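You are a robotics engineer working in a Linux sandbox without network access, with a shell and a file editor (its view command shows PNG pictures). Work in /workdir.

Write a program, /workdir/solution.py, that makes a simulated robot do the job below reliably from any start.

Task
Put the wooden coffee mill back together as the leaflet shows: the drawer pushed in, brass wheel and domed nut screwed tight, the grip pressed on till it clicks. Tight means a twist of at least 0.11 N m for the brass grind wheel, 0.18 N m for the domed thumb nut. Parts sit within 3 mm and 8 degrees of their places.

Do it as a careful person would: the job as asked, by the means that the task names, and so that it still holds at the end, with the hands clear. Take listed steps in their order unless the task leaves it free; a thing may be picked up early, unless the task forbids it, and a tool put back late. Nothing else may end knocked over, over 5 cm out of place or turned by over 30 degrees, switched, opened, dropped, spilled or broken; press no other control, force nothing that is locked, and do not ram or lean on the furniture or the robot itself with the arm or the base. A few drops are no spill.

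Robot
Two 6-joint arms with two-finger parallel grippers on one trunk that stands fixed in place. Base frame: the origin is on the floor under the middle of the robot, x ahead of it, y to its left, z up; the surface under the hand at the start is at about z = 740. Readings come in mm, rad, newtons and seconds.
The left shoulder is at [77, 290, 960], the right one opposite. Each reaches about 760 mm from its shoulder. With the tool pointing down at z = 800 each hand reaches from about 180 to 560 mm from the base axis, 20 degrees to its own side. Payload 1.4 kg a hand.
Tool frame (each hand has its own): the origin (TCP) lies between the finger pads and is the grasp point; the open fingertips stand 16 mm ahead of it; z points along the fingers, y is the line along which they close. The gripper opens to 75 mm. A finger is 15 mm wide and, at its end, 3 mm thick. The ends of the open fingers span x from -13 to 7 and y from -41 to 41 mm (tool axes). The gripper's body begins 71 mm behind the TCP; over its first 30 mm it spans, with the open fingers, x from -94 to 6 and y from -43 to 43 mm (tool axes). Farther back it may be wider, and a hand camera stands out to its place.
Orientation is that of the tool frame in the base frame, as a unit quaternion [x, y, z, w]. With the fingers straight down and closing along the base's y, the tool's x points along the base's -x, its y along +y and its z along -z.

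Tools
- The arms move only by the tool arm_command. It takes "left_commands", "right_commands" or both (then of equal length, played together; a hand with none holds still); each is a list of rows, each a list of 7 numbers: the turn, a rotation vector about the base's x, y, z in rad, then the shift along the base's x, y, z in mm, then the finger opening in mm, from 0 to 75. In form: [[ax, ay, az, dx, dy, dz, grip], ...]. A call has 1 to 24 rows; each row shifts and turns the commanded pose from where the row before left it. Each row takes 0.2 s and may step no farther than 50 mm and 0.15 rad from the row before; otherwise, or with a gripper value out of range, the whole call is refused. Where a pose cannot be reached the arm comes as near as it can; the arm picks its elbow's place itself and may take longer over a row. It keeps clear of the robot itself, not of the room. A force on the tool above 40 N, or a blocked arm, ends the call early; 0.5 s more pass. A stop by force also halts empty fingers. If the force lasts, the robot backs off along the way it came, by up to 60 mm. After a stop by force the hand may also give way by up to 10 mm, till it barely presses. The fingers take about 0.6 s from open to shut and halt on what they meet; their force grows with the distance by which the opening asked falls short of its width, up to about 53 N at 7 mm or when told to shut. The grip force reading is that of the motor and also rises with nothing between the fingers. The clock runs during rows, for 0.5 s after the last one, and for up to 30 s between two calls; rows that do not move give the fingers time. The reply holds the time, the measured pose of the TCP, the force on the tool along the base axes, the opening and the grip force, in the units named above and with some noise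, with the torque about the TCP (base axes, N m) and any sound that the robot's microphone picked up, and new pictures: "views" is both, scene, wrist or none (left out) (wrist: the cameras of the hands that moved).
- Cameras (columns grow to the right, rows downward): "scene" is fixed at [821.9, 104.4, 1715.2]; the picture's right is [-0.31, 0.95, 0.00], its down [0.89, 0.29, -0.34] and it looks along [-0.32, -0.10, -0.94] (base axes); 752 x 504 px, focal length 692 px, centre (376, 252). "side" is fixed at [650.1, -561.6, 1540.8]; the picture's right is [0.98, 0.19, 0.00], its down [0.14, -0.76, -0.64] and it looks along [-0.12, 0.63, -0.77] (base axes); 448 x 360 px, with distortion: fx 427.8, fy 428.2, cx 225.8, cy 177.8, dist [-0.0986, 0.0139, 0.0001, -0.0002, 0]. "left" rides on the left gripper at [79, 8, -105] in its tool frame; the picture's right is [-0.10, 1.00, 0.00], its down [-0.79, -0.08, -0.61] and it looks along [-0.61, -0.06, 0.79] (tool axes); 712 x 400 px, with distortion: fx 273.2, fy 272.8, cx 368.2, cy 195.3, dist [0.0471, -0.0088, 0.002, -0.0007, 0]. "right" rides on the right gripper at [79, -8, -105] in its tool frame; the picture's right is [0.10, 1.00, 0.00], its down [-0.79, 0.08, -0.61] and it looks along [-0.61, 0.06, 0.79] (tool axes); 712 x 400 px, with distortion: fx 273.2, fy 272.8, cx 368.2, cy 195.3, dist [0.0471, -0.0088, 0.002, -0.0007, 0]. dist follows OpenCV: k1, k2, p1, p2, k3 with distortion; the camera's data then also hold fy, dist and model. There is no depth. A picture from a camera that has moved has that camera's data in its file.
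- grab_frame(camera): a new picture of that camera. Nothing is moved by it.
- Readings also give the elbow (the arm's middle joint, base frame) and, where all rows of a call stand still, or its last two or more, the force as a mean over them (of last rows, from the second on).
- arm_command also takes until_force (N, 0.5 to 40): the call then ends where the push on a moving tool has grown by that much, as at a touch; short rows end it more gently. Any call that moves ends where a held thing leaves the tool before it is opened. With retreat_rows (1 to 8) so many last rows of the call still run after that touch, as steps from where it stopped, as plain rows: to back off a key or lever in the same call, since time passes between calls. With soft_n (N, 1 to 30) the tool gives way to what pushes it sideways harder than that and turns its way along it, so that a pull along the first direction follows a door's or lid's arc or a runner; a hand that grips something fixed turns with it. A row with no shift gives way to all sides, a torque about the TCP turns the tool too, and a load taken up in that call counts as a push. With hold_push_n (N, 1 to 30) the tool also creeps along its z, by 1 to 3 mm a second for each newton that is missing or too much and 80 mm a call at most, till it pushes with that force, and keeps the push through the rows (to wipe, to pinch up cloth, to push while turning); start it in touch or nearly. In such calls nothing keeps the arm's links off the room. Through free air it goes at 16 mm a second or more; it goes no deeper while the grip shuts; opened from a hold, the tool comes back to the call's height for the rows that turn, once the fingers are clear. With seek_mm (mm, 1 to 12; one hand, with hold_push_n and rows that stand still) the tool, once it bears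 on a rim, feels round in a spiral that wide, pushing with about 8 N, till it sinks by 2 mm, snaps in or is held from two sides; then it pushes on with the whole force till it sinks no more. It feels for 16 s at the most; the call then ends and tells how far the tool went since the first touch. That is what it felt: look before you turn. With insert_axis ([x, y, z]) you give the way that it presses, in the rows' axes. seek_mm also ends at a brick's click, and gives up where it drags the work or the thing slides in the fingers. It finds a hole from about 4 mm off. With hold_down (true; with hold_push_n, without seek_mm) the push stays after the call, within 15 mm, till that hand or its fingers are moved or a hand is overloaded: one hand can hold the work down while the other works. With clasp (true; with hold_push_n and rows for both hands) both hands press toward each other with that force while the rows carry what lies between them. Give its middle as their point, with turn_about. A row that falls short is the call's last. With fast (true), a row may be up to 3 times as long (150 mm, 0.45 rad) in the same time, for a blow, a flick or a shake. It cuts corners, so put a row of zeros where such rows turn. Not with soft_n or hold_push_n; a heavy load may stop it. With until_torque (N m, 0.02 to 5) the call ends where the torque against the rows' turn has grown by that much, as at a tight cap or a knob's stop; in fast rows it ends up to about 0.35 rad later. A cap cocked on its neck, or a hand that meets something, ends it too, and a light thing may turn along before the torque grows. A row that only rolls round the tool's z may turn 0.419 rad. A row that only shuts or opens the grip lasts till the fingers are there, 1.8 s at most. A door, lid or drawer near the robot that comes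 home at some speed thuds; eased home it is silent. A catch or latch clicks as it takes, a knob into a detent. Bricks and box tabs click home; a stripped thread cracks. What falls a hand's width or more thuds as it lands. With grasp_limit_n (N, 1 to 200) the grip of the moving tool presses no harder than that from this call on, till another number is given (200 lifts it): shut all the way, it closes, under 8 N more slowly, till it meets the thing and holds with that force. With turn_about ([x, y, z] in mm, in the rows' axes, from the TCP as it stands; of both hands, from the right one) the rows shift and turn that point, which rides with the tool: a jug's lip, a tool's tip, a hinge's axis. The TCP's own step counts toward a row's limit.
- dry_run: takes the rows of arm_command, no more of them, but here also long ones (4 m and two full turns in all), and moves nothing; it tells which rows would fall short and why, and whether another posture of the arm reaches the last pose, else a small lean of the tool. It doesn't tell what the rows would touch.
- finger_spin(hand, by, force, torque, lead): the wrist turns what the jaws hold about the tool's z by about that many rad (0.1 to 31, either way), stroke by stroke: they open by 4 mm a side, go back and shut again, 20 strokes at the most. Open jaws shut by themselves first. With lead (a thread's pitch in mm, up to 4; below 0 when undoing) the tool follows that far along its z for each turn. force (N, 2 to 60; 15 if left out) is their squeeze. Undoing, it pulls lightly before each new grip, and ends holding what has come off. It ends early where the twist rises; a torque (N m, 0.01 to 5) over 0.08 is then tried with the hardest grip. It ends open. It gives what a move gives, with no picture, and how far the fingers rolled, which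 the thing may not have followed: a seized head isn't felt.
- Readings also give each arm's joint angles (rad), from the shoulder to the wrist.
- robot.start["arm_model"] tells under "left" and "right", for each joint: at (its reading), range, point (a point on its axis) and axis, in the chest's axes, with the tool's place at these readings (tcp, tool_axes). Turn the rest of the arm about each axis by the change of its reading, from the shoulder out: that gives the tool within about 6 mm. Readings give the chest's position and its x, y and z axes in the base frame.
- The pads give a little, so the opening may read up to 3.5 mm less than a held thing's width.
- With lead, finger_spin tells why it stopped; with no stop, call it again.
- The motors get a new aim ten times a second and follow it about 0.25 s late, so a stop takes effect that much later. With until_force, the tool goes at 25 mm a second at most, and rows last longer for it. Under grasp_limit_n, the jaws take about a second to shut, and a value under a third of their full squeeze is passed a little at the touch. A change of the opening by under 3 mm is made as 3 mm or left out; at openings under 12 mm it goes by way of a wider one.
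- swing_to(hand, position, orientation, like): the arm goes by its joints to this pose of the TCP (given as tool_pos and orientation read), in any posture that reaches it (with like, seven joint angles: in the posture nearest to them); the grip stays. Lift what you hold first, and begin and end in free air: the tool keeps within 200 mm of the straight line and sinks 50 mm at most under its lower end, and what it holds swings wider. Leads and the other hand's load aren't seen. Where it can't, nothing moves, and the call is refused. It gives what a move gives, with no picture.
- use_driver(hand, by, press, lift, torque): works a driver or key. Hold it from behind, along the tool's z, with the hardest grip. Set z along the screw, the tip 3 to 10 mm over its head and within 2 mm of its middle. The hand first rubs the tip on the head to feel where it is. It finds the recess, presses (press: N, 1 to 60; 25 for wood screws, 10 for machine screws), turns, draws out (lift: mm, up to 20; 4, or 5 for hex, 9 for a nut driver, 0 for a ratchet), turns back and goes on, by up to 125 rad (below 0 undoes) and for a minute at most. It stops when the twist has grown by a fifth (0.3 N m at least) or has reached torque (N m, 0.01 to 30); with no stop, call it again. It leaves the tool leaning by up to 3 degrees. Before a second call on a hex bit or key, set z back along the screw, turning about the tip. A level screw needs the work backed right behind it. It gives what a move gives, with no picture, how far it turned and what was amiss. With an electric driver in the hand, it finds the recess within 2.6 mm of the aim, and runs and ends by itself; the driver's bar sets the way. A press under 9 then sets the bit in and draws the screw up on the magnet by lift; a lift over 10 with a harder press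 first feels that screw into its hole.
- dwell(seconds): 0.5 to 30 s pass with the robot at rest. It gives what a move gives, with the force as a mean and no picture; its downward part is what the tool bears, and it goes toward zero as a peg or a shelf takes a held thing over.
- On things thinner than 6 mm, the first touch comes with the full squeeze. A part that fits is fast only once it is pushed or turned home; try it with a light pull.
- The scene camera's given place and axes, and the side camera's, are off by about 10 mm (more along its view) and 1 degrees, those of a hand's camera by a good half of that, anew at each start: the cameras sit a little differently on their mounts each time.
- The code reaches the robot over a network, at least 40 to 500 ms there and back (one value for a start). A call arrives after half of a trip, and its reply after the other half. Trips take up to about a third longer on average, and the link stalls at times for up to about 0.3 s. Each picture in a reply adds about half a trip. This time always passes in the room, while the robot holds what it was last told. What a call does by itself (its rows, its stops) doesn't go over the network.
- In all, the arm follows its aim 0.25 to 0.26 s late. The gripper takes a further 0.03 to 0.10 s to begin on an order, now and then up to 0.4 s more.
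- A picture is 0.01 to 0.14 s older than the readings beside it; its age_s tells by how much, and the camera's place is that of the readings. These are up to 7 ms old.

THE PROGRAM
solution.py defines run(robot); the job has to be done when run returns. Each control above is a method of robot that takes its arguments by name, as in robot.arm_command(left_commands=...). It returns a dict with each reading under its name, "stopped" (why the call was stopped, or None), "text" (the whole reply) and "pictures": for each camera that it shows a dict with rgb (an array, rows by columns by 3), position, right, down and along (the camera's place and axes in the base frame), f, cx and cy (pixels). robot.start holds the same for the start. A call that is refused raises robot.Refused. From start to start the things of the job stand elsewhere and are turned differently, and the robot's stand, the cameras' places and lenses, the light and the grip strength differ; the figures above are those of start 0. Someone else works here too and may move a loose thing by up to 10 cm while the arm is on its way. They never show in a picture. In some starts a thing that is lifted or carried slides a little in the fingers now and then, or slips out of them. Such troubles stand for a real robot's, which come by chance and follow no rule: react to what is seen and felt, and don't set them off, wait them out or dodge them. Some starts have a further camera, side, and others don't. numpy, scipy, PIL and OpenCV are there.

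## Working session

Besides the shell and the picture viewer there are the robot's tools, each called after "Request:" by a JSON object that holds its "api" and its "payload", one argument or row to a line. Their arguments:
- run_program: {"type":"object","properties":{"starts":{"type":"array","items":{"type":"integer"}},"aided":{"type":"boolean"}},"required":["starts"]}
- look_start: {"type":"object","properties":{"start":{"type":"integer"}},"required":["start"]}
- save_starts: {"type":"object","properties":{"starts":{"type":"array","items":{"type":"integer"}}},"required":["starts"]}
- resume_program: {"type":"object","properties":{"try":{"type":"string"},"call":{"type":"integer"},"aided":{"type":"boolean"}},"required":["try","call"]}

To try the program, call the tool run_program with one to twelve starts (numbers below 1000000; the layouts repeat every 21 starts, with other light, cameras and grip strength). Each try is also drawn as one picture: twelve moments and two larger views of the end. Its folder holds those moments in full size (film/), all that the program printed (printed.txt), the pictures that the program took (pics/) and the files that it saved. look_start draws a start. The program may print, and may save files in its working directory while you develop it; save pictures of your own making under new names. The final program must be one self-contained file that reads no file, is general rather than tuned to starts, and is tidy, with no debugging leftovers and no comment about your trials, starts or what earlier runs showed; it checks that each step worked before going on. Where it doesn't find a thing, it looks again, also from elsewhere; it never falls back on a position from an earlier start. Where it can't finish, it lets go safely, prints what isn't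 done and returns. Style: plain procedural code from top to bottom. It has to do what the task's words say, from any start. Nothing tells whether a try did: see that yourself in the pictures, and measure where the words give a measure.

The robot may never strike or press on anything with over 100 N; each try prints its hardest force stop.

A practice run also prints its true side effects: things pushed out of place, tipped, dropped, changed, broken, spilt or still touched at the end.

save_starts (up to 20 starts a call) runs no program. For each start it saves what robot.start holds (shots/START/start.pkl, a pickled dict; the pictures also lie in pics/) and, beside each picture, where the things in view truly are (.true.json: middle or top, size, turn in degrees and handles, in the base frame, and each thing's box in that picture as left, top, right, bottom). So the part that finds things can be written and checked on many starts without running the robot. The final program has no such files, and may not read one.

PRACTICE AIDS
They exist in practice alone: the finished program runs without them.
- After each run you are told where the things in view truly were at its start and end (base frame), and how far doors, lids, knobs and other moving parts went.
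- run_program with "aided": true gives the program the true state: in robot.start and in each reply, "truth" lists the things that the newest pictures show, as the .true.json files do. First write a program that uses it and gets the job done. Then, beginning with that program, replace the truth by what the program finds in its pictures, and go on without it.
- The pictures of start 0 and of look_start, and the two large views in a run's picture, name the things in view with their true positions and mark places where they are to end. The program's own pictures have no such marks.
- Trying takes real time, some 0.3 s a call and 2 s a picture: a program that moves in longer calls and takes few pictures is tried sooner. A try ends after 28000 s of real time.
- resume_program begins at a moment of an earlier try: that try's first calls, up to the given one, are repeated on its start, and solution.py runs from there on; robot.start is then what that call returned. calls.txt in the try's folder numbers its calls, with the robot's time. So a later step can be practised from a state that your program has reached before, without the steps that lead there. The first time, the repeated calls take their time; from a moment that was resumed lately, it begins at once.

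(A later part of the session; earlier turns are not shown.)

```bash
cd /workdir/dev; cat p/4_calib.py p/5_motion.py p/6_survey.py
```

```text
# ---------------------------------------------------------------- calibration

def picture_features(view):
    """Distinct points of a picture, as directions from the camera, and their descriptors."""
    sift = cv2.SIFT_create(1500, 3, 0.02, 10, 1.6, enable_precise_upscale=True)
    mask = view["free"].copy()
    for triangles in view["fingers"][view["camera"]]:
        blot(mask, view, triangles.reshape(-1, 3), 20)
    keys, words = sift.detectAndCompute(cv2.cvtColor(view["rgb"], cv2.COLOR_RGB2GRAY), mask)
    if words is None:
        return np.zeros((0, 2)), np.zeros((0, 128), np.float32)
    return to_rays(view, np.array([key.pt for key in keys]))[:, :2], np.sqrt(words / words.sum(1, keepdims=True))


def point_tracks(views):
    """Points seen in three pictures or more: each sighting's picture, point and direction."""
    features = [picture_features(view) for view in views]
    first = np.r_[0, np.cumsum([len(rays) for rays, _ in features])]
    pairs = []
    for i, j in zip(*np.tril_indices(len(views), -1)):
        (rays_i, words_i), (rays_j, words_j) = features[i], features[j]
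        if min(len(rays_i), len(rays_j)) < 20:
            continue
        likeness = words_i @ words_j.T
        rows, best = np.arange(len(rays_i)), likeness.argmax(1)
        mutual, top = likeness.argmax(0)[best] == rows, likeness[rows, best]
        likeness[rows, best] = 0
        rows = rows[mutual & (1 - top < 0.56 * (1 - likeness.max(1)))]
        if len(rows) < 15:
            continue
        found, agrees = cv2.findEssentialMat(rays_i[rows], rays_j[best[rows]], np.eye(3), cv2.USAC_MAGSAC, 0.999, 0.003)
        if found is not None and (agrees > 0).sum() >= 14:
            rows = rows[agrees[:, 0] > 0]
            pairs.append([first[i] + rows, first[j] + best[rows]])
    if not pairs:
        raise Trouble("the hand cameras see too little to be calibrated")
    pairs = np.concatenate(pairs, axis=1)
    count, point = connected_components(sparse.coo_matrix((np.ones(pairs.shape[1]), pairs), (first[-1],) * 2), False)
    picture = np.repeat(np.arange(len(views)), np.diff(first))
    sightings = np.bincount(point)
    pictures = np.bincount(np.unique(np.c_[point, picture], axis=0)[:, 0], minlength=count)
    keep = ((sightings >= 3) & (sightings == pictures))[point]
    return picture[keep], np.unique(point[keep], return_inverse=True)[1], np.vstack([rays for rays, _ in features])[keep]


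def summed(index, values, count):
    total = np.zeros((count,) + values.shape[1:])
    np.add.at(total, index, values)
    return total


def modelled_cameras(views, errors):
    """The cameras' poses for the arms' errors, and how they change with these."""
    poses, slopes = [], np.zeros((len(views), 6, 2, errors.shape[1]))
    for k, view in enumerate(views):
        hand, which = view["camera"], list(SIDE).index(view["camera"])
        varied = errors[which] + 1e-5 * np.eye(errors.shape[1] + 1, errors.shape[1])
        links = view["joints"] + joint_error(varied, gravity_load(hand, view["joints"]), view["lag"])
        pose = base_of(hand, varied) @ chain(hand, links)[0] @ mount_of(hand, varied)
        poses.append(pose[-1])
        slopes[k, :, which] = step_between(pose[-1], pose[:-1]).T / 1e-5
    return np.array(poses), slopes.reshape(6 * len(views), -1)


def calibrate(views):
    """Finds both arms' errors by bundle adjustment; returns how many points of each picture agree with them."""
    picture, point, seen = point_tracks(views)
    count, size = point.max() + 1, len(views)
    usual, variance = np.tile(USUAL_ERRORS, 2), np.tile(ERROR_SPREAD, 2) ** 2
    errors = usual.copy()
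    poses = modelled_cameras(views, errors.reshape(2, -1))[0]
    middle = poses[:, :3, 3].mean(0)

    # Points are kept as unit 4-vectors, so that far ones do no harm.
    eyes = (poses[picture, :3, 3] - middle) / 300
    rays = np.einsum("nij,nj->ni", poses[picture, :3, :3], np.c_[seen, np.ones(len(seen))])
    rays /= np.linalg.norm(rays, axis=1, keepdims=True)
    across = np.eye(3) - rays[:, :, None] * rays[:, None]
    meeting = np.linalg.solve(summed(point, across, count) + 1e-9 * np.eye(3), summed(point, across @ eyes[..., None], count))[..., 0]
    eye, ray = (summed(point, v, count) / np.bincount(point)[:, None] for v in (eyes, rays))
    depth = ((meeting - eye) * ray).sum(1, keepdims=True)
    points = np.c_[eye + ray * np.where(depth < 0.3, 7, np.minimum(depth, 10)), np.ones(count)]

    for turn in range(36):
        points /= np.linalg.norm(points, axis=1, keepdims=True)
        tangent = np.swapaxes(np.linalg.svd(points[:, None])[2][:, 1:], 1, 2)
        eyes, axes, nearness = (poses[picture, :3, 3] - middle) / 300, poses[picture, :3, :3], points[point, 3:]
        sight = points[point, :3] - nearness * eyes
        local = np.einsum("nji,nj->ni", axes, sight)
        depth = np.maximum(local[:, 2:], 1e-3)
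        miss = 273 * (local[:, :2] / depth - seen)
        slope = np.concatenate([np.broadcast_to(np.eye(2), (len(seen), 2, 2)), -(local[:, :2] / depth)[..., None]], 2)
        slope = 273 / depth[..., None] * slope @ np.swapaxes(axes, 1, 2)
        by_pose = np.concatenate([-slope * nearness[..., None] / 300, np.cross(slope, sight[:, None])], 2)
        by_point = np.concatenate([slope, -slope @ eyes[..., None]], 2) @ tangent[point]
        distance = np.linalg.norm(miss, axis=1)
        weight = (local[:, 2] > 1e-3) / (1 + (distance / max(0.5, 30 * 0.8 ** turn)) ** 2) ** (1 if turn < 26 else 2) / 0.4 ** 2
        pose_rows, point_rows = (np.swapaxes(v, 1, 2) * weight[:, None, None] for v in (by_pose, by_point))
        point_system = summed(point, point_rows @ by_point, count)
        damping = 1 + 1e-4 * (turn < 28) * np.trace(point_system, axis1=1, axis2=2)
        point_inverse = np.linalg.inv(point_system + np.eye(3) * damping[:, None, None])
        point_pull = summed(point, point_rows @ miss[..., None], count)
        coupling = np.zeros((size, 6, count, 3))
        coupling[picture, :, point] = pose_rows @ by_point
        coupling = coupling.reshape(6 * size, count, 3)
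        reduced = np.einsum("anj,njk->ank", coupling, point_inverse, optimize=True).reshape(6 * size, -1)
        system = linalg.block_diag(*summed(picture, pose_rows @ by_pose, size)) - reduced @ coupling.reshape(6 * size, -1).T
        pull = summed(picture, pose_rows @ miss[..., None], size).ravel() - reduced @ point_pull.ravel()

        # The arm model ties the cameras together; its errors follow from where the cameras come to lie.
        modelled, slopes = modelled_cameras(views, errors.reshape(2, -1))
        tie = np.linalg.inv(slopes * variance @ slopes.T + np.diag(np.tile(POSE_SLACK, size) ** 2))
        stray = step_between(modelled, poses).ravel() + slopes @ (errors - usual)
        step = -np.linalg.solve(system + tie, pull + tie @ stray)
        errors = usual + variance * (slopes.T @ tie @ (stray + step))
        poses = nudged(poses, step.reshape(size, 6))
        move = -point_inverse @ (point_pull + np.tensordot(step, coupling, 1)[..., None])
        points += (tangent @ move)[..., 0] * np.minimum(1, 0.2 / (np.linalg.norm(move, axis=1) + 1e-9))

    for hand, found in zip(SIDE, errors.reshape(2, -1)):
        ARM[hand].update(errors=found, base=base_of(hand, found))
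    for view, pose in zip(views, poses):
        view["pose"] = pose
    return np.bincount(picture[distance < 1], minlength=size)


# ---------------------------------------------------------------- keeping clear

def hand_balls(hand, gap, load=None):
    """Balls (x, y, z, radius) in the tool's axes that cover the fingers and what they hold."""
    balls = [(x, side * (gap / 2 + thick), z, thick + 0.5) for side in (1, -1)
             for back, thick, z in ((-8, 1.2, 14), (-14, 2, 7), (-19, 2.6, -1), (-24, 3.5, -11), (-29, 5.5, -23), (-36, 8.5, -38), (-48, 11.5, -55))
             for x in np.linspace(back, 6 - thick, 4)]
    if load is not None:
        name, hold = load
        points = SHAPES[name]["points"]
        points = points[np.unique(points // (EXTENT[name] / 4) @ [1, 99, 9999], return_index=True)[1]]
        balls += [(*point, 0.0) for point in apply(hold, points)]
    return np.array(balls)


def arm_balls(hand, links, balls):
    """Centres and radii of these balls on the tool, and of further ones that cover the arm, for each row of joints."""
    tool, (root, knee, bend, cuff, palm, under) = chain(hand, links)
    body = [(x, y, -86, 17) for x in (-9, -44, -79) for y in (-31, 0, 31)] + [(-44, 0, z, 33) for z in (-110, -135, -160, -180)]
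    camera = ([(x, 6 * SIDE[hand], -124, 9) for x in (0, 20, 40, 60)] + [(83, 8 * SIDE[hand], -123, 14)]
              + [(x, y + 8 * SIDE[hand], z, 2) for x, z in ((99.5, -123), (87.5, -108)) for y in (-9, 9)])
    balls, tool = np.r_[balls, body, camera], tool @ ARM[hand]["fingers"]
    upper, fore = np.linspace(0.35, 1, 13)[:, None], np.linspace(0.15, 1, 11)[:, None]
    centres = np.concatenate([balls[:, :3] @ np.swapaxes(tool[:, :3, :3], 1, 2) + tool[:, None, :3, 3],
                              root[:, None] + upper * (knee - root)[:, None], bend[:, None] + fore * (cuff - bend)[:, None],
                              np.stack([(5 * root + knee) / 6, knee, cuff, palm - 55 * under, cuff - 45 * under], 1)], 1)
    return apply(ARM[hand]["base"], centres), np.r_[balls[:, 3], np.full(13, 30.5), np.full(11, 29), 40, 45, 42, 38, 30]


def solids_of(name, pose):
    return [(pose @ local, half, rounding) for local, half, rounding in SOLIDS[name]]


def solids_but(*names):
    """The solids of all things but these, and of the places that are not this job's."""
    return KEEP_OUT + [solid for name, pose in WORLD.items() if name not in names for solid in solids_of(name, pose)]


def distance_to(solids, points):
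    """How far each point lies outside of the nearest solid."""
    nearest = np.full(points.shape[:-1], np.inf)
    for pose, half, rounding in solids:
        x, y, z = np.moveaxis(abs((points - pose[:3, 3]) @ pose[:3, :3]) - half + [rounding, rounding, 0], -1, 0)
        flat = np.hypot(np.maximum(x, 0), np.maximum(y, 0)) + np.minimum(np.maximum(x, y), 0) - rounding
        nearest = np.minimum(nearest, np.hypot(np.maximum(flat, 0), np.maximum(z, 0)) + np.minimum(np.maximum(flat, z), 0))
    return nearest


def clearance(hand, links, balls, solids, both=True):
    """The least distance from the arm to the solids, the table and the other arm, for each row of joints.

    The fingers and their load may come down to the table.
    """
    centres, radii = arm_balls(hand, links, balls)
    room = np.minimum(distance_to(solids, centres), centres[..., 2] - TABLE + 8 * (np.arange(len(radii)) < len(balls))) - radii
    if both:
        other = OTHER[hand]
        others, other_radii = arm_balls(other, link_joints(other, tool_now(other))[None], hand_balls(other, gap_of(other))[1::4])
        apart = cdist(centres.reshape(-1, 3), others[0]) - other_radii
        room = np.minimum(room, apart.min(1).reshape(room.shape) - radii - 6)
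    return room.min(1)


def room_for(hand, tools, balls, solids, both=True):
    """The clearance at true tool poses, of any array shape; -100 where the arm does not reach."""
    links = link_joints(hand, tools.reshape(-1, 4, 4))
    left = range_left(hand, links)
    room, within = np.full(len(links), -100.0), np.where(left > 0)[0]
    for part in np.array_split(within, len(within) // 400 + 1):
        if len(part):
            room[part] = np.minimum(clearance(hand, links[part], balls, solids, both), 4 + 200 * left[part])
    return room.reshape(tools.shape[:-2])


def route(hand, goal, margin):
    """Corners of a way in joint space from where the arm is to the goal's joints."""
    arm = ARM[hand]
    balls, solids = hand_balls(hand, gap_of(hand), arm["load"]), solids_but(*(arm["load"] or ())[:1])
    start = link_joints(hand, tool_now(hand))
    ends = np.array([start, goal])
    end_room = np.minimum(clearance(hand, ends, balls, solids), margin) - 1

    def passable(a, b):
        links = a + (b - a) * np.linspace(0, 1, int(abs(b - a).max() / 0.025) + 2)[:, None]
        needed = np.minimum((end_room + 50 * abs(links[:, None] - ends).max(2)).min(1), margin)
        return (clearance(hand, links, balls, solids) >= needed).all()

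    random = np.random.default_rng(0)
    trees, way = ([[start]], [[goal]]), [start, goal] if passable(start, goal) else None
    for turn in range(1500):
        if way:
            break
        near, far = trees[turn % 2], trees[1 - turn % 2]
        wander = 0.15 + turn / 600
        corner = near[random.integers(len(near))][-1] + wander * (random.normal(0, [0.5, 1, 1, 1, 0.6, 0.6]) - [0, 0.6, 0, 0, 0, 0])
        branch = min(near, key=lambda path: abs(path[-1] - corner).sum())
        if range_left(hand, corner) > 0 and clearance(hand, corner[None], balls, solids)[0] > margin and passable(branch[-1], corner):
            near.append(branch + [corner])
            for other in sorted(far, key=lambda path: abs(path[-1] - corner).sum())[:2]:
                if not way and passable(corner, other[-1]):
                    way = (near[-1] + other[::-1])[::1 - 2 * (turn % 2)]
    if not way:
        raise Trouble(f"the {hand} arm finds no free way")
    corners = way[:1]
    while len(way) > 1:
        way = way[next(k for k in range(len(way) - 1, 0, -1) if k == 1 or passable(way[0], way[k])):]
        corners.append(way[0])
    return corners


# ---------------------------------------------------------------- moving

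def read_pose(hand):
    reading = LINK["reading"]
    return pose_of(Rotation.from_quat(reading[hand + "_orientation"]).as_matrix(), reading[hand + "_tool_pos"])


def posture(hand):
    """The motors' angles, and by how much they trail their aim."""
    joints = unchain(hand, read_pose(hand))
    return joints, unchain(hand, ARM[hand]["aim"]) - joints


def tool_now(hand):
    return true_tool(hand, *posture(hand))


def gap_of(hand):
    return float(np.clip(LINK["reading"][hand + "_finger_gap"], 0, 75))


def force_on(hand):
    reading = LINK["reading"]
    return np.array(reading.get(hand + "_mean force", reading[hand + "_force"]), float)


def send(hand, aims, opening=None, rest=1, **options):
    """Sets the fingers, plays a row of commanded poses and rests for some rows; returns why it was stopped, if it was."""
    arm, steps = ARM[hand], []
    if opening is not None:
        arm["opening"], steps = float(np.clip(opening, 0, 75)), [np.zeros(6)]
    for aim in aims:
        # The robot takes shifts in tenths of a millimetre.
        steps.append(np.rint(step_between(arm["aim"], aim) * ROW_GRAIN) / ROW_GRAIN)
        arm["aim"] = nudged(arm["aim"], steps[-1])
    rows = np.array([[*step[3:], *step[:3], arm["opening"]] for step in steps + [np.zeros(6)] * rest])
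    for part in np.array_split(rows, -(-len(rows) // 24)):
        LINK["reading"] = LINK["robot"].arm_command(**{hand + "_commands": part.tolist()}, **options)
        stopped = LINK["reading"]["stopped"] or next((key for key in LINK["reading"] if "out of reach" in key), None)
        if stopped:
            arm["aim"] = read_pose(hand)
            break
    if arm["load"]:
        WORLD[arm["load"][0]] = tool_now(hand) @ arm["load"][1]
    return stopped


def paced(poses, pace, turn=0.11):
    """Picks rows from a fine row of poses: they ease in and out, and none is longer than pace (mm) or turn."""
    steps = step_between(poses[:-1], poses[1:])
    length = np.r_[0, np.cumsum(np.maximum(np.linalg.norm(steps[:, :3], axis=1) / pace, np.linalg.norm(steps[:, 3:], axis=1) / turn) + 1e-9)]
    count = int(np.ceil(length[-1] + min(2.5, 2 * length[-1])))
    speed = np.minimum(np.minimum(np.arange(1, count + 1), np.arange(count, 0, -1)), 3)
    at = np.interp(np.cumsum(speed) / speed.sum() * length[-1], length, np.arange(len(poses)))
    index = np.minimum(at.astype(int), len(steps) - 1)
    return nudged(poses[index], steps[index] * (at - index)[:, None])


def between(start, end, count=12):
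    return nudged(start, np.linspace(0, 1, count)[:, None] * step_between(start, end))


def aims_for(hand, tools, push=None):
    """The motors' angles for true poses, led by what it takes to bear the load and to push (N, N m) at the tool."""
    arm = ARM[hand]
    motors = motor_joints(hand, link_joints(hand, tools))
    wrench = np.r_[0, 0, WEIGHT.get(arm["load"][0], 0) if arm["load"] else 0, 0, 0, 0] + (0 if push is None else push)
    return motors + (jacobian(hand, motors) @ wrench[..., None])[..., 0] / STIFFNESS


def follow(hand, tools, pace=20.0, push=None, **options):
    """Moves through a fine row of true poses, which begins where the tool is."""
    aims = aims_for(hand, tools, push)
    aims += FRICTION * np.clip(np.gradient(aims, axis=0) * len(aims) / (2 * FRICTION), -1, 1)
    aims += np.linspace(1, 0, len(aims))[:, None] * (unchain(hand, ARM[hand]["aim"]) - aims[0])
    return send(hand, paced(chain(hand, aims)[0], pace), **options)


def glide(hand, tool, pace=15.0, **options):
    return follow(hand, between(tool_now(hand), tool), pace, **options)


def travel(hand, tool, pace=32.0, margin=14.0, **options):
    """Goes to a true pose by a free way."""
    corners = route(hand, link_joints(hand, tool), margin)
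    for a, b in zip(corners, corners[1:]):
        if follow(hand, ARM[hand]["base"] @ chain(hand, np.linspace(a, b, 40))[0] @ ARM[hand]["fingers"], pace, **options):
            raise Trouble(f"the {hand} arm was stopped on its way")


def settle(hand, tool, flat=0.6, high=1.0, tries=8):
    """Leads the motors till the soft arm rests at a true pose; returns whether it got there."""
    for attempt in range(tries + 1):
        now = tool_now(hand)
        miss = step_between(now, tool)
        if np.hypot(*miss[:2]) < flat and abs(miss[2]) < high and np.linalg.norm(miss[3:]) < 0.8 * DEGREE:
            return True
        if attempt < tries:
            aim = unchain(hand, ARM[hand]["aim"])
            change = link_joints(hand, tool) - link_joints(hand, now)
            lead = aim - aims_for(hand, now)
            loose = np.clip(FRICTION - lead * np.sign(change), 0, 2 * FRICTION) * np.clip(change / (0.5 * FRICTION), -1, 1)
            send(hand, paced(chain(hand, np.linspace(aim, aim + change + 0.7 * loose, 6))[0], 15))
    return False


# ---------------------------------------------------------------- getting to know the room

def begin(robot):
    LINK.update(robot=robot, reading=robot.start)
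    for hand in SIDE:
        ARM[hand] = {"mount": np.linalg.inv(read_pose(hand)) @ camera_pose(robot.start["pictures"][hand]),
                     "errors": USUAL_ERRORS, "base": base_of(hand, USUAL_ERRORS), "fingers": np.eye(4),
                     "aim": read_pose(hand), "opening": 75.0, "load": None}


def park(hand):
    rest = tool_pose([390, 400 * SIDE[hand], 1020], 0, 20 * DEGREE)
    if np.linalg.norm(step_between(tool_now(hand), rest)[:3]) > 30:
        travel(hand, rest)


def watching(hand, eyes, target, pitches, turns=0.0):
    """Tool poses that put the hand's camera at these places, facing a target."""
    sight = target - eyes
    tools = tool_pose(np.zeros(3), np.arctan2(sight[:, 1], sight[:, 0]) + turns, pitches)
    return shifted(tools, eyes - tools[:, :3, :3] @ eye_of(hand)[:3, 3])


def calibration_views(hand, count=17):
    """Pictures of the work from postures that are as unlike as can be."""
    random, target = np.random.default_rng(1), WORLD[MILL][:3, 3] + 70 * UP
    eyes = random.uniform([370, 30, 830], [660, 340, 1060], (2500, 3)) * [1, SIDE[hand], 1]
    sight = target - eyes
    pitches = np.arctan2(np.hypot(*sight.T[:2]), -sight[:, 2]) + random.uniform(-38, -10, len(eyes)) * DEGREE
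    tools = watching(hand, eyes, target, pitches, random.uniform(-0.45, 0.45, len(eyes)))
    tools = (tools @ upright(np.zeros(3), random.uniform(-0.25, 0.25, len(eyes))))[abs(pitches - 0.45) < 0.53]
    tools = tools[room_for(hand, tools, hand_balls(hand, 75), solids_but()) > 32]
    links = link_joints(hand, tools) * [1.5, 1, 1, 1, 1, 0.7]
    chosen = [0]
    while len(chosen) < count:
        chosen.append(int(cdist(links, links[chosen]).min(1).argmax()))
    views, last = [], chosen[0]
    while chosen:
        last = chosen.pop(int(cdist(links[[last]], links[chosen]).argmin()))
        travel(hand, tools[last], margin=24, opening=(75, 45, 20)[len(views) % 3], rest=2)
        views.append(look(hand))
    park(hand)
    return views


def find_fingers(hand, views):
    """Finds where the fingers stand before the hand's camera."""
    fingers, camera = np.eye(4), mount_of(hand, ARM[hand]["errors"])
    trust = 1 / np.r_[1.5, 1.5, 1.5, np.full(3, 0.3 * DEGREE)] ** 2
    for reach in (6, 4, 3, 2, 1.5, 1.5):
        system, pull = np.diag(trust), -trust * step_between(np.eye(4), fingers)
        for view in views:
            view = {**view, "pose": camera}
            places = {side: np.linalg.inv(camera) @ pose for side, pose in finger_poses(fingers, view["gap"]).items()}
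            for side, place in places.items():
                shape = {**FINGERS[side], "sharp": FINGERS[side]["sharp"] & False}
                index = outline(view, shape, place, [apply(places[-side], FINGERS[-side]["triangles"])])
                index = index[shape["points"][index, 2] > -35]
                if len(index) > 4:
                    points, offset, rate, weight = edge_rows(view, shape, camera @ place, index, reach)
                    rows = np.c_[rate, np.cross(points, rate)]
                    system += rows.T @ (rows * weight[:, None]) / len(views)
                    pull += rows.T @ (weight * offset) / len(views)
        fingers = nudged(fingers, np.linalg.solve(system, pull))
    ARM[hand]["fingers"] = fingers


def survey():
    """Calibrates both arms and sets the room's frame level with the mill's foot; returns the pictures taken."""
    views = [view for hand in SIDE for view in calibration_views(hand)]
    agreeing = calibrate(views)
    for hand in SIDE:
        own = [view for view in views if view["camera"] == hand]
        if sum(count > 25 for view, count in zip(views, agreeing) if view["camera"] == hand) < 9:
            raise Trouble(f"the {hand} arm could not be calibrated")
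        find_fingers(hand, own)
    views = [placed_view(view, view["pose"]) for view in views]

    mill, _ = best_place(views[::2], MILL, [WORLD[MILL] @ upright(np.zeros(3), turn) for turn in np.arange(-2, 3) * 2 * DEGREE],
                         grid(24, 3, np.arange(-12, 13, 3)))
    loose = np.r_[5, 5, 5, np.full(3, 2 * DEGREE)]
    poses, quality, _ = fit(views, {MILL: mill}, {MILL: loose}, (8, 6, 4, 3, 2, 2, 1.5, 1.2), POSE_SLACK / 4)
    if quality[MILL][0] < 0.5:
        raise Trouble("the hand cameras do not find the mill")
    WORLD[MILL] = upright([*WORLD[MILL][:2, 3], TABLE], yaw_of(poses[MILL]))
    change = WORLD[MILL] @ np.linalg.inv(poses[MILL])
    for hand in SIDE:
        ARM[hand]["base"] = change @ ARM[hand]["base"]
    return [placed_view(view, change @ view["pose"]) for view in views]
```

```bash
cd /workdir/dev; cat p/7_handle.py; cat old/p_ctx3/7_handle.py
```

```text
# ---------------------------------------------------------------- choosing grasps

CORNER = np.array([5.0, 0.0, 15.0])  # the lowest point of leaning fingers, in the tool's axes
# Per thing: where that corner takes it, and its width there. The mill is taken by its collar, the drawer by front and knob.
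GRASP = {MILL: 86.5 * UP, DRAWER: np.array([2, -14.6, 17.5]), CONE: 15.5 * UP, BURR: 8 * UP, SLEEVE: 7 * UP, HOPPER: 41 * UP,
         WHEEL: 3 * UP, LOCK: 2 * UP, CRANK: 8.5 * UP, NUT: 3 * UP, GRIP: 19 * UP}
WIDTH = {MILL: 57, DRAWER: 29, CONE: 18, BURR: 44, SLEEVE: 16, HOPPER: 20, WHEEL: 31, LOCK: 24, CRANK: 22, NUT: 26, GRIP: 29}
RIM, STEEPEST = np.array([-13, -3.65, 28]), 56 * DEGREE  # fingers that lean farther take the drawer by the rim of its front
# Per part: how high its foot stands on the mill when it is just set on, and when it is home.
SET_ON = {CONE: 85.0, BURR: 85.0, SLEEVE: 111.0, HOPPER: 91.0, WHEEL: 151.0, LOCK: 153.4, CRANK: 161.5, NUT: 183.0, GRIP: 173.0}
HOME = {**SET_ON, WHEEL: 141.0, NUT: 177.0, GRIP: 169.0}
SPINDLE_TOP, PIN_TOP = 190.0, 183.5
THREAD_PITCH = {WHEEL: 1.5, NUT: 1.0}
TWIST = {WHEEL: 0.2, NUT: 0.28}  # N m
HEADINGS, PITCHES = np.meshgrid(np.arange(0, 360, 5) * DEGREE, np.arange(25, 62, 3) * DEGREE)
STANDING = np.r_[8, 8, 0.3, 1e-3, 1e-3, 0.1]
IN_HAND = np.r_[3, 3, 3, np.full(3, 3 * DEGREE)]


def seat_pose(name, height, turn=0.0):
    """A part's pose at some height over its seat, turned from the way the mill stands."""
    x, y = apply(WORLD[CRANK], PIN)[:2] if name == GRIP else WORLD[SPINDLE][:2, 3]
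    return upright([x, y, WORLD[MILL][2, 3] + height], yaw_of(WORLD[MILL]) + turn)


def drawer_pose(mill, out, lift=0.0):
    """The drawer's pose when it is drawn out of a mill by so much."""
    return mill @ upright([0, -44.5 - out, 14 + lift])


def height_of(name):
    return WORLD[name][2, 3] - WORLD[MILL][2, 3]


def tip_for(name):
    return PIN_TOP if name == GRIP else SPINDLE_TOP


def heading_of(tool):
    return np.arctan2(-tool[0, 1], tool[1, 1])


def grasp_pose(name, pose, heading, pitch):
    """The tool's pose for taking a part that stands at this pose, with the heading counted from the part's own."""
    point = np.where(np.expand_dims(pitch, -1) > STEEPEST, RIM, GRASP[name]) if name == DRAWER else GRASP[name]
    return tool_pose(apply(pose, point), yaw_of(pose) + heading, pitch) @ upright(-CORNER)


def tool_for(hand, pose):
    """The tool's pose that puts the held part at this pose."""
    return pose @ np.linalg.inv(ARM[hand]["load"][1])


def ease_of(hand, name, pose, lifts=(0, 40), but=()):
    """For each pitch and heading, how well the hand holds a thing at this pose and at some heights above it.

    It is about 140 with room all round, 100 with next to none, and below 0 where it cannot be done.
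    """
    suits = {MILL: PITCHES > 46 * DEGREE, DRAWER: HEADINGS == 0, HOPPER: abs(np.sin(HEADINGS)) < 0.55}.get(name, PITCHES > 0)
    tools = grasp_pose(name, pose, HEADINGS[suits], PITCHES[suits])
    balls, solids = hand_balls(hand, WIDTH[name] + 14), solids_but(name, *but)
    room = np.min([room_for(hand, shifted(tools, lift * UP), balls, solids, False) for lift in lifts], axis=0)
    links = link_joints(hand, tools)
    ease = np.full(HEADINGS.shape, -1000.0)
    ease[suits] = np.where(room > 1.5, 100 + 3 * np.minimum(room, 6) + np.minimum(room, 20) + 0.03 * SIDE[hand] * pose[1, 3]
                           - 8 * (links[:, 4] ** 2 + links[:, 5] ** 2) - 60 * (PITCHES[suits] - 0.72) ** 2, room - 900)
    return ease - 30 * np.sin(HEADINGS) ** 2 * (name == HOPPER)


def best_ease(name, pose, but=()):
    return max(ease_of(hand, name, pose, but=but).max() for hand in SIDE)


def choose_grasp(name, placing, turns):
    """The best way to take a thing and put it where each hand has the given ease, turned by one of some steps of heading.

    Returns how good it is, the hand, its pose for taking the thing, and the turn.
    """
    choices = []
    for hand in placing:
        taking = ease_of(hand, name, WORLD[name])
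        ease = np.array([np.minimum(taking, goal) + 0.2 * np.maximum(taking, goal) for goal in
                         (np.roll(placing[hand], -turn, axis=1) for turn in turns)]) / 1.2
        turn, row, column = np.unravel_index(ease.argmax(), ease.shape)
        choices.append((ease.max(), hand, grasp_pose(name, WORLD[name], HEADINGS[row, column], PITCHES[row, column]), HEADINGS[0, turns[turn]]))
    return max(choices, key=lambda choice: choice[0])


def grasp_for_seat(name):
    placing = {hand: ease_of(hand, name, seat_pose(name, SET_ON[name]), (0, tip_for(name) + 22 - SET_ON[name])) for hand in SIDE}
    if name in TWIST:
        placing = {hand: np.min([np.roll(ease, step, axis=1) for step in range(15)], axis=0) for hand, ease in placing.items()}
    return choose_grasp(name, placing, {CRANK: [0], HOPPER: [0, 36]}.get(name, range(72)))


def loose_things():
    return [name for name in WORLD if name not in (MILL, LEAFLET, *MOUNTED)]


def middle_of(name):
    """The middle of a thing's footprint, in its own axes."""
    points = SHAPES[name]["points"]
    return (points.min(0) + points.max(0)) / 2 * [1, 1, 0]


def footprint(name):
    """Points along the foot of a thing's outline, in its own axes."""
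    points = SHAPES[name]["points"] * [1, 1, 0] + 6 * UP
    return points[np.unique(points // 8 @ [1, 99, 0], return_index=True)[1]]


def free_spot(name, needed):
    """A place on the table, away from the needed balls, to which a hand can bring a thing: that grasp and the thing's pose there."""
    spots = grid(340, 20) + [540, 0, TABLE]
    spots = spots[abs(spots[:, 0] - 540) < 150]
    turned = upright(np.zeros(3), 20 * DEGREE if name == DRAWER else yaw_of(WORLD[name]))
    needed = needed[needed[:, 2] - needed[:, 3] < TABLE + 65]
    room = np.minimum(distance_to(solids_but(name), spots[:, None] + apply(turned, footprint(name))).min(1),
                      (distance_to(solids_of(name, turned), needed[:, :3] - spots[:, None]) - needed[:, 3]).min(1, initial=99) + 15)
    merit = np.minimum(room, 60) - 0.1 * np.linalg.norm(spots - WORLD[name][:3, 3], axis=1) - 0.1 * abs(spots[:, 0] - 560) - 1000 * (room < 25)
    choices = []
    for k in np.argsort(-merit)[:60:2]:
        pose = shifted(turned, spots[k])
        if merit[k] > -500 and sum(choice[0] > 0 for choice in choices) < 4:
            placing = {hand: ease_of(hand, name, pose) for hand in SIDE}
            worth, hand, tool, turn = choose_grasp(name, placing, [0] if name == DRAWER else range(72))
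            if name == CRANK:
                worth, hand, tool, turn = choose_grasp(name, placing, [0])
            choices.append((worth + 0.3 * merit[k] + 0.5 * min(placing[hand].max() - 135, 0), hand, tool, pose @ upright(np.zeros(3), turn)))
    if not choices or max(choice[0] for choice in choices) < 0:
        raise Trouble(f"there is no free place for the {name}")
    return max(choices, key=lambda choice: choice[0])[1:]


def plan_sweep(name):
    """A push with the side of the shut fingers that brings a thing within reach: the hand, its first and last pose, and the thing's."""
    pose, others = WORLD[name], solids_but(name)
    middle, foot = apply(pose, middle_of(name)), apply(pose, footprint(name))
    aside, pitches, rolls = (values.ravel() * DEGREE for values in np.meshgrid([-100, -90, -80, 80, 90, 100], np.arange(30, 72, 5), np.arange(-105, 106, 15)))
    best = (0, None, None, None, None)
    for length, bearing in ((length, bearing) for length in (35, 65, 100) for bearing in np.arange(0, 360, 20) * DEGREE):
        way = level(bearing)
        passing = distance_to(others, foot + np.linspace(0.2, 1.1, 6)[:, None, None] * length * way).min()
        if passing < 4:
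            continue
        behind = next(step for step in range(0, 99, 2) if distance_to(solids_of(name, pose), middle + 6 * UP - way * np.arange(step, 99)[:, None]).min() > 13)
        tools = tool_pose(middle + 7 * level(bearing + aside) - behind * way, bearing + aside, pitches) @ upright(np.zeros(3), rolls) @ upright([2, 0, -15])
        tools = shifted(tools, (2.5 + 7 * abs(tools[:, 2, :1])) * UP)
        for hand in SIDE:
            balls = hand_balls(hand, 0)
            room = np.min([room_for(hand, shifted(tools, shift), balls, others, False) for shift in (45 * UP, (length / 2 + 5) * way, (length + 9) * way, (length + 9) * way + 45 * UP)]
                          + [room_for(hand, tools, balls, solids_but(), False)], axis=0)
            merit = 3 * np.minimum(room, 5) + np.minimum(room, 15) + min(passing, 15) - 0.15 * length - 25 * np.cos(aside) ** 2 - 1000 * (room < 2)
            if merit.max() + 130 > best[0]:
                worth = merit.max() + min(best_ease(name, shifted(pose, length * way)), best_ease(name, shifted(pose, (length - 12) * way)), 130)
                if worth > best[0]:
                    tool = tools[merit.argmax()]
                    best = (worth, hand, tool, shifted(tool, (length + 9) * way), shifted(pose, length * way))
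    if best[0] <= 0:
        raise Trouble(f"the {name} lies where no hand gets at it")
    return best[1:]


def knob_push(mill, solids):
    """The best way for the right hand to push the drawer home with the back of a finger: its room, opening and last pose."""
    headings, pitches, gaps = (values.ravel() for values in np.meshgrid(np.arange(-5, 41, 9) * DEGREE, np.arange(26, 60, 8) * DEGREE, [0, 50]))
    tools = tool_pose(apply(drawer_pose(mill, 0), [2, -31.5, 17]), yaw_of(mill) + headings, pitches) @ upright(-CORNER - np.outer(gaps, [0, 0.5, 0]))
    room = np.zeros(len(tools))
    for gap in (0, 50):
        room[gaps == gap] = np.min([room_for("right", shifted(tools[gaps == gap], lift * UP - out * mill[:3, 1]), hand_balls("right", gap), solids, False)
                                    for out, lift in ((0, 0), (60, 0), (60, 30))], axis=0)
    best = (np.minimum(room, 12) - 4 * abs(headings)).argmax()
    return room[best], gaps[best], tools[best]


def plan_drawer():
    """A pose of the mill in which the right hand can put the drawer in, the balls of room that this needs, and what lies in them."""
    start, loose = WORLD[MILL], loose_things()
    fixed, pitches = KEEP_OUT + solids_of(LEAFLET, WORLD[LEAFLET]), PITCHES[2:11, 0]
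    taking = ease_of("right", DRAWER, WORLD[DRAWER], but=(MILL, SPINDLE))[2:11, 0]
    moves = np.array([[x, y, 0, 0, 0, turn * DEGREE] for x in range(-45, 61, 15) for y in range(-45, 46, 15) for turn in range(0, -76, -8)])
    efforts = 0.15 * np.linalg.norm(moves[:, :2], axis=1) + 15 * abs(moves[:, 5]) + 12 * moves.any(1)
    foot, best = footprint(MILL), (np.inf, None, None, None)
    foot = foot[abs(foot[:, :2]).max(1) > 60]
    for move, effort in zip(moves[efforts.argsort()], np.sort(efforts)):
        if effort > best[0]:
            break
        mill = nudged(start, move)
        tools = np.array([grasp_pose(DRAWER, drawer_pose(mill, out, lift), 0, pitches) for out, lift in ((94, 0), (70, 0), (46, 0), (94, 35), (46, 32))])
        if (range_left("right", link_joints("right", tools)) < 0.06).any(0).all():
            continue
        swept = np.concatenate([apply(pose, foot) for pose in between(start, mill, 7)[2:]])
        if move.any() and distance_to(fixed, swept).min() < 6:
            continue
        solids, balls = fixed + solids_of(MILL, mill) + solids_of(SPINDLE, mill), hand_balls("right", WIDTH[DRAWER] + 12)
        room = room_for("right", tools, balls, solids, False).min(0)
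        push_room, gap, push = knob_push(mill, solids)
        if min(room.max(), push_room) < 3:
            continue
        body = np.concatenate([apply(drawer_pose(mill, out), footprint(DRAWER) - 8 * UP) for out in (60, 100)])
        pushing = np.array([shifted(push, -out * mill[:3, 1]) for out in (0, 30, 60)])
        shared = np.r_[np.c_[body, np.full(len(body), 4.0)], np.c_[swept, np.full(len(swept), 2.0)][:len(swept) * move.any()]]
        for k in np.where(room > 3)[0]:
            centres, radii = arm_balls("right", link_joints("right", tools[:3, k]), balls)
            needed = np.r_[shared, np.c_[centres.reshape(-1, 3), np.tile(radii, 3)]]
            gaps = {name: (distance_to(solids_of(name, WORLD[name]), part[:, :3]) - part[:, 3]).min(initial=99)
                    for name, part in ((name, needed if name != DRAWER else shared[len(body):]) for name in loose)}
            way = [name for name in loose if gaps[name] < 4 or name == DRAWER and taking[k] < 100]
            cost = effort + 60 * len(way) + 2 * max(12 - min(room[k], push_room), 0) + max(12 - min(gaps[name] for name in loose if name not in way), 0)
            if cost < best[0]:
                best = (cost, mill, needed, way)
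    if best[1] is None:
        raise Trouble("the mill cannot be turned so that the drawer goes in")
    return best[1:]
# ---------------------------------------------------------------- taking and placing

CORNER = np.array([5.0, 0.0, 15.0])  # the lowest point of leaning fingers, in the tool's axes
# Per thing: where that corner takes it, and its width there. The mill is taken by its collar, the drawer by front and knob.
GRASP = {MILL: 86.5 * UP, DRAWER: np.array([2, -14.6, 17.5]), CONE: 15.5 * UP, BURR: 8 * UP, SLEEVE: 7 * UP, HOPPER: 41 * UP,
         WHEEL: 3 * UP, LOCK: 2 * UP, CRANK: 8.5 * UP, NUT: 3 * UP, GRIP: 19 * UP}
WIDTH = {MILL: 57, DRAWER: 29, CONE: 18, BURR: 44, SLEEVE: 16, HOPPER: 20, WHEEL: 31, LOCK: 24, CRANK: 22, NUT: 26, GRIP: 29}
# Per part: how high its foot stands on the mill when it is just set on, and when it is home.
SET_ON = {CONE: 85.0, BURR: 85.0, SLEEVE: 111.0, HOPPER: 91.0, WHEEL: 151.0, LOCK: 153.4, CRANK: 161.5, NUT: 183.0, GRIP: 173.0}
HOME = {**SET_ON, WHEEL: 141.0, NUT: 177.5, GRIP: 169.0}
SPINDLE_TOP, PIN_TOP, THREAD_PITCH = 190.0, 183.5, 1.5
TWIST = {WHEEL: 0.2, NUT: 0.28}  # N m
HEADINGS, PITCHES = np.meshgrid(np.arange(0, 360, 5) * DEGREE, np.arange(26, 60, 3) * DEGREE)
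STANDING = np.r_[8, 8, 0.3, 1e-3, 1e-3, 0.1]
IN_HAND = np.r_[3, 3, 3, np.full(3, 3 * DEGREE)]


def seat_pose(name, height, turn=0.0):
    """A part's pose at some height over its seat, turned from the way the mill stands."""
    x, y = apply(WORLD[CRANK], PIN)[:2] if name == GRIP else WORLD[SPINDLE][:2, 3]
    return upright([x, y, WORLD[MILL][2, 3] + height], yaw_of(WORLD[MILL]) + turn)


def height_of(name):
    return WORLD[name][2, 3] - WORLD[MILL][2, 3]


def tip_for(name):
    return PIN_TOP if name == GRIP else SPINDLE_TOP


def heading_of(tool):
    return np.arctan2(-tool[0, 1], tool[1, 1])


def grasp_pose(name, pose, heading, pitch):
    """The tool's pose for taking a part that stands at this pose, with the heading counted from the part's own."""
    return tool_pose(pose[..., :3, :3] @ GRASP[name] + pose[..., :3, 3], yaw_of(pose) + heading, pitch) @ upright(-CORNER)


def tool_for(hand, pose):
    """The tool's pose that puts the held part at this pose."""
    return pose @ np.linalg.inv(ARM[hand]["load"][1])


def ease_of(hand, name, pose, lifts, but=()):
    """For each pitch and heading, how well the hand holds a thing at this pose and at some heights above it; below 0, it cannot."""
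    suits = {MILL: PITCHES > 46 * DEGREE, DRAWER: (HEADINGS == 0) & (PITCHES < 54 * DEGREE),
             HOPPER: abs(np.sin(HEADINGS)) < 0.55}.get(name, PITCHES > 0)
    tools = grasp_pose(name, pose, HEADINGS[suits], PITCHES[suits])
    balls, solids = hand_balls(hand, WIDTH[name] + 14), solids_but(name, *but)
    room = np.min([room_for(hand, shifted(tools, lift * UP), balls, solids, False) for lift in lifts], axis=0)
    links = link_joints(hand, tools)
    ease = np.full(HEADINGS.shape, -1000.0)
    ease[suits] = np.where(room > 1.5, 100 + 3 * np.minimum(room, 6) + np.minimum(room, 20) + 0.03 * SIDE[hand] * pose[1, 3]
                           - 8 * (links[:, 4] ** 2 + links[:, 5] ** 2) - 60 * (PITCHES[suits] - 0.72) ** 2, room - 900)
    return ease - 30 * np.sin(HEADINGS) ** 2 * (name == HOPPER)


def choose_grasp(name):
    """The hand, its pose for taking a part, and how that part is then best turned on its seat."""
    turns = {CRANK: [0], HOPPER: [0, 36]}.get(name, range(72))
    best = None
    for hand in SIDE:
        taking = ease_of(hand, name, WORLD[name], (0, 40))
        placing = ease_of(hand, name, seat_pose(name, SET_ON[name]), (0, tip_for(name) + 22 - SET_ON[name]))
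        if name in TWIST:
            placing = np.min([np.roll(placing, step, axis=1) for step in range(15)], axis=0)
        ease = np.array([taking + np.roll(placing, -turn, axis=1) for turn in turns])
        turn, row, column = np.unravel_index(ease.argmax(), ease.shape)
        if best is None or ease.max() > best[0]:
            best = (ease.max(), hand, grasp_pose(name, WORLD[name], HEADINGS[row, column], PITCHES[row, column]), HEADINGS[0, turns[turn]])
    if best[0] < 0:
        raise Trouble(f"no hand can take the {name}")
    return best[1:]


def move_mill(pose):
    change = pose @ np.linalg.inv(WORLD[MILL])
    for name in [MILL] + MOUNTED:
        WORLD[name] = change @ WORLD[name]


def refit(views, spreads, reaches=(5, 4, 3, 2, 1.5, 1.2)):
    """Updates the poses of some things from pictures; returns the least share of an outline that was found."""
    spreads = {name: spread * [1, 1, 1, 1, 1, 1 if name in (MILL, DRAWER, HOPPER, CRANK, LEAFLET) else 0.01] for name, spread in spreads.items()}
    poses, quality, _ = fit(views, {name: WORLD[name] for name in spreads}, spreads, reaches)
    if MILL in poses:
        move_mill(poses[MILL])
    WORLD.update(poses)
    return min(share for share, _ in quality.values())


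def take(hand, name, tool):
    """Picks a standing part up, after a close look at where it stands."""
    arm, hold = ARM[hand], np.linalg.inv(tool) @ WORLD[name]
    park(OTHER[hand])
    travel(hand, shifted(tool, 40 * UP), opening=75, rest=2)
    view = look(hand)
    refit([view], {name: STANDING * [0.3, 0.3, 1, 1, 1, 1]})
    shot('take', view)
    tool = WORLD[name] @ np.linalg.inv(hold)
    glide(hand, shifted(tool, 4 * UP), 10, opening=WIDTH[name] + 14)
    glide(hand, tool, 3)
    settle(hand, tool, 1.0, 1.0, 4)
    send(hand, [], 0, rest=2, grasp_limit_n=200)
    print('   shut', (tool_now(hand) - tool)[:3, 3], gap_of(hand))
    arm["load"] = name, np.linalg.inv(tool_now(hand)) @ WORLD[name]
    glide(hand, shifted(tool, 40 * UP), 12)


def watch(hand, target, across):
    """Brings the hand's camera to where it sees a target from nearby, at about a right angle to a heading."""
    random = np.random.default_rng(2)
    bearings, slopes = random.uniform(-np.pi, np.pi, 1500), random.uniform(5, 40, 1500) * DEGREE
    distances = random.uniform(190, 280, 1500)
    eyes = target + distances[:, None] * (np.sin(slopes)[:, None] * UP - np.cos(slopes)[:, None] * level(bearings))
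    tools = watching(hand, eyes, target, np.pi / 2 - slopes - random.uniform(18, 36, 1500) * DEGREE)
    links = link_joints(hand, tools)
    merit = (np.minimum(room_for(hand, tools, hand_balls(hand, 75), solids_but()), 45) - 60 * np.cos(bearings - across) ** 2
             - 0.1 * distances - 20 * abs(slopes - 0.3) - 8 * (links[:, 4] ** 2 + links[:, 5] ** 2))
    travel(hand, tools[merit.argmax()], opening=75, rest=2)


def inspect_hold(hand):
    """Finds, with both hand cameras, how the held part sits in the fingers and where its seat is."""
    name = ARM[hand]["load"][0]
    views = [look(hand), look(OTHER[hand])]
    before = WORLD[name]
    share = refit(views, {name: IN_HAND, (CRANK if name == GRIP else SPINDLE): STANDING * [0.2, 0.2, 1, 1, 1, 0.5]}, (7, 5, 4, 3, 2, 1.5, 1.2))
    ARM[hand]["load"] = name, np.linalg.inv(tool_now(hand)) @ WORLD[name]
    d = step_between(before, WORLD[name]); print('   hold', name, '%.2f' % share, d[:3], 'off axis', (WORLD[name] - seat_pose(name, 0))[:3, 3], 'lean %.1f' % np.degrees(lean_of(WORLD[name])), 'tip', (WORLD[SPINDLE] - WORLD[MILL])[:3, 3])
    shot('hold', *views)
    return share


def lower(hand, name, turn):
    """Lets the held part down over the spindle or the pin, as far as it goes; returns whether it is set on."""
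    tip, floor = tip_for(name), SET_ON[name]
    heights = np.r_[tip + 1.5, np.arange(tip - 6, floor, -10), floor - 2]
    for height in heights[heights < height_of(name)]:
        glide(hand, tool_for(hand, seat_pose(name, height, turn)), 4)
        print('    %.0f' % height, (WORLD[name] - seat_pose(name, height))[:3, 3], end='')
        if height_of(name) > height + 4:
            break
    print()
    return height_of(name) < floor + 3


def set_on(hand, name, turn):
    """Carries the held part to the mill and sets it on."""
    tip = tip_for(name)
    travel(hand, tool_for(hand, seat_pose(name, tip + 24, turn)), 20)
    glide(hand, tool_for(hand, seat_pose(name, tip + 9, turn)), 6)
    watch(OTHER[hand], seat_pose(name, tip - 15)[:3, 3], heading_of(tool_now(hand)))
    for attempt in range(4):
        inspect_hold(hand)
        settle(hand, tool_for(hand, seat_pose(name, tip + 7, turn)), 1.0, 2.0, 3)
        if lower(hand, name, turn):
            return
        glide(hand, shifted(tool_now(hand), 9 * UP), 4)
    raise Trouble(f"the {name} does not go on")


def let_go(hand, name):
    """Opens the fingers and lifts them clear of the part."""
    ARM[hand]["load"] = None
    MOUNTED.append(name)
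    send(hand, [], WIDTH[name] + 11)
    tool = tool_now(hand)
    glide(hand, shifted(tool, max(WORLD[MILL][2, 3] + 205 - apply(tool, CORNER)[2], 28) * UP), 14)


# ---------------------------------------------------------------- screwing

def stroke(name, height, headings, pitch):
    """Tool poses round a part on the spindle, from one heading in the room to another."""
    return grasp_pose(name, seat_pose(name, height + 2), np.linspace(*headings, 30) - yaw_of(WORLD[MILL]), pitch)


def widest_stroke(hand, name):
    """The pitch and the two headings between which the hand turns a part on the spindle."""
    seat = seat_pose(name, HOME[name] + 2)
    easy = ease_of(hand, name, seat, (0, 12)) - 1000 * (range_left(hand, link_joints(hand, grasp_pose(name, seat, HEADINGS, PITCHES))) < 0.2)
    for steps in range(21, 7, -1):
        span = np.min([np.roll(easy, step, axis=1) for step in range(steps + 1)], axis=0) - 30 * PITCHES
        if span.max() > 0:
            row, column = np.unravel_index(span.argmax(), span.shape)
            first = wrapped(HEADINGS[row, column] + yaw_of(WORLD[MILL]))
            return PITCHES[row, column], first, first - steps * HEADINGS[0, 1]
    raise Trouble(f"the {hand} hand has no room to turn the {name}")


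def twist(hand, name):
    """Turns the gripped part slowly with the hardest grip; returns whether its twist stopped the hand."""
    send(hand, [], 0, rest=2, grasp_limit_n=200)
    aims = [swung(ARM[hand]["aim"], WORLD[SPINDLE][:3, 3], -step * DEGREE) for step in range(1, 21)]
    h0 = heading_of(tool_now(hand))
    stopped = send(hand, aims, until_torque=TWIST[name])
    print('   twist %.1f' % np.degrees(heading_of(tool_now(hand)) - h0), wrench(hand))
    return stopped


def screw(hand, name):
    """Runs a part that is set on down its thread with a grip that slips, then tightens it."""
    park(OTHER[hand])
    tool = tool_now(hand)
    follow(hand, np.array([swung(tool, WORLD[SPINDLE][:3, 3], angle) for angle in np.linspace(0, -65 * DEGREE, 20)]), push=np.r_[-2 * UP, 0, 0, 0])
    tr(name, 'first')
    ARM[hand]["load"] = None
    pitch, first, last = widest_stroke(hand, name)
    print('   strokes', np.degrees([pitch, first, last]))
    height = SET_ON[name] - 1.5
    for count in range(45):
        follow(hand, stroke(name, height, (heading_of(tool_now(hand)), first), pitch), opening=WIDTH[name] + 12)
        near = height < HOME[name] + 2
        follow(hand, stroke(name, height, (first, last + 22 * DEGREE * near), pitch), opening=0, grasp_limit_n=9)
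        if near and twist(hand, name):
            tr(name, 'tight %d' % count)
            WORLD[name] = seat_pose(name, HOME[name])
            return
        if name == NUT: tr(name, count)
        height = max(height - THREAD_PITCH * (first - last) / (2 * np.pi), HOME[name])
    raise Trouble(f"the {name} does not get tight")
```

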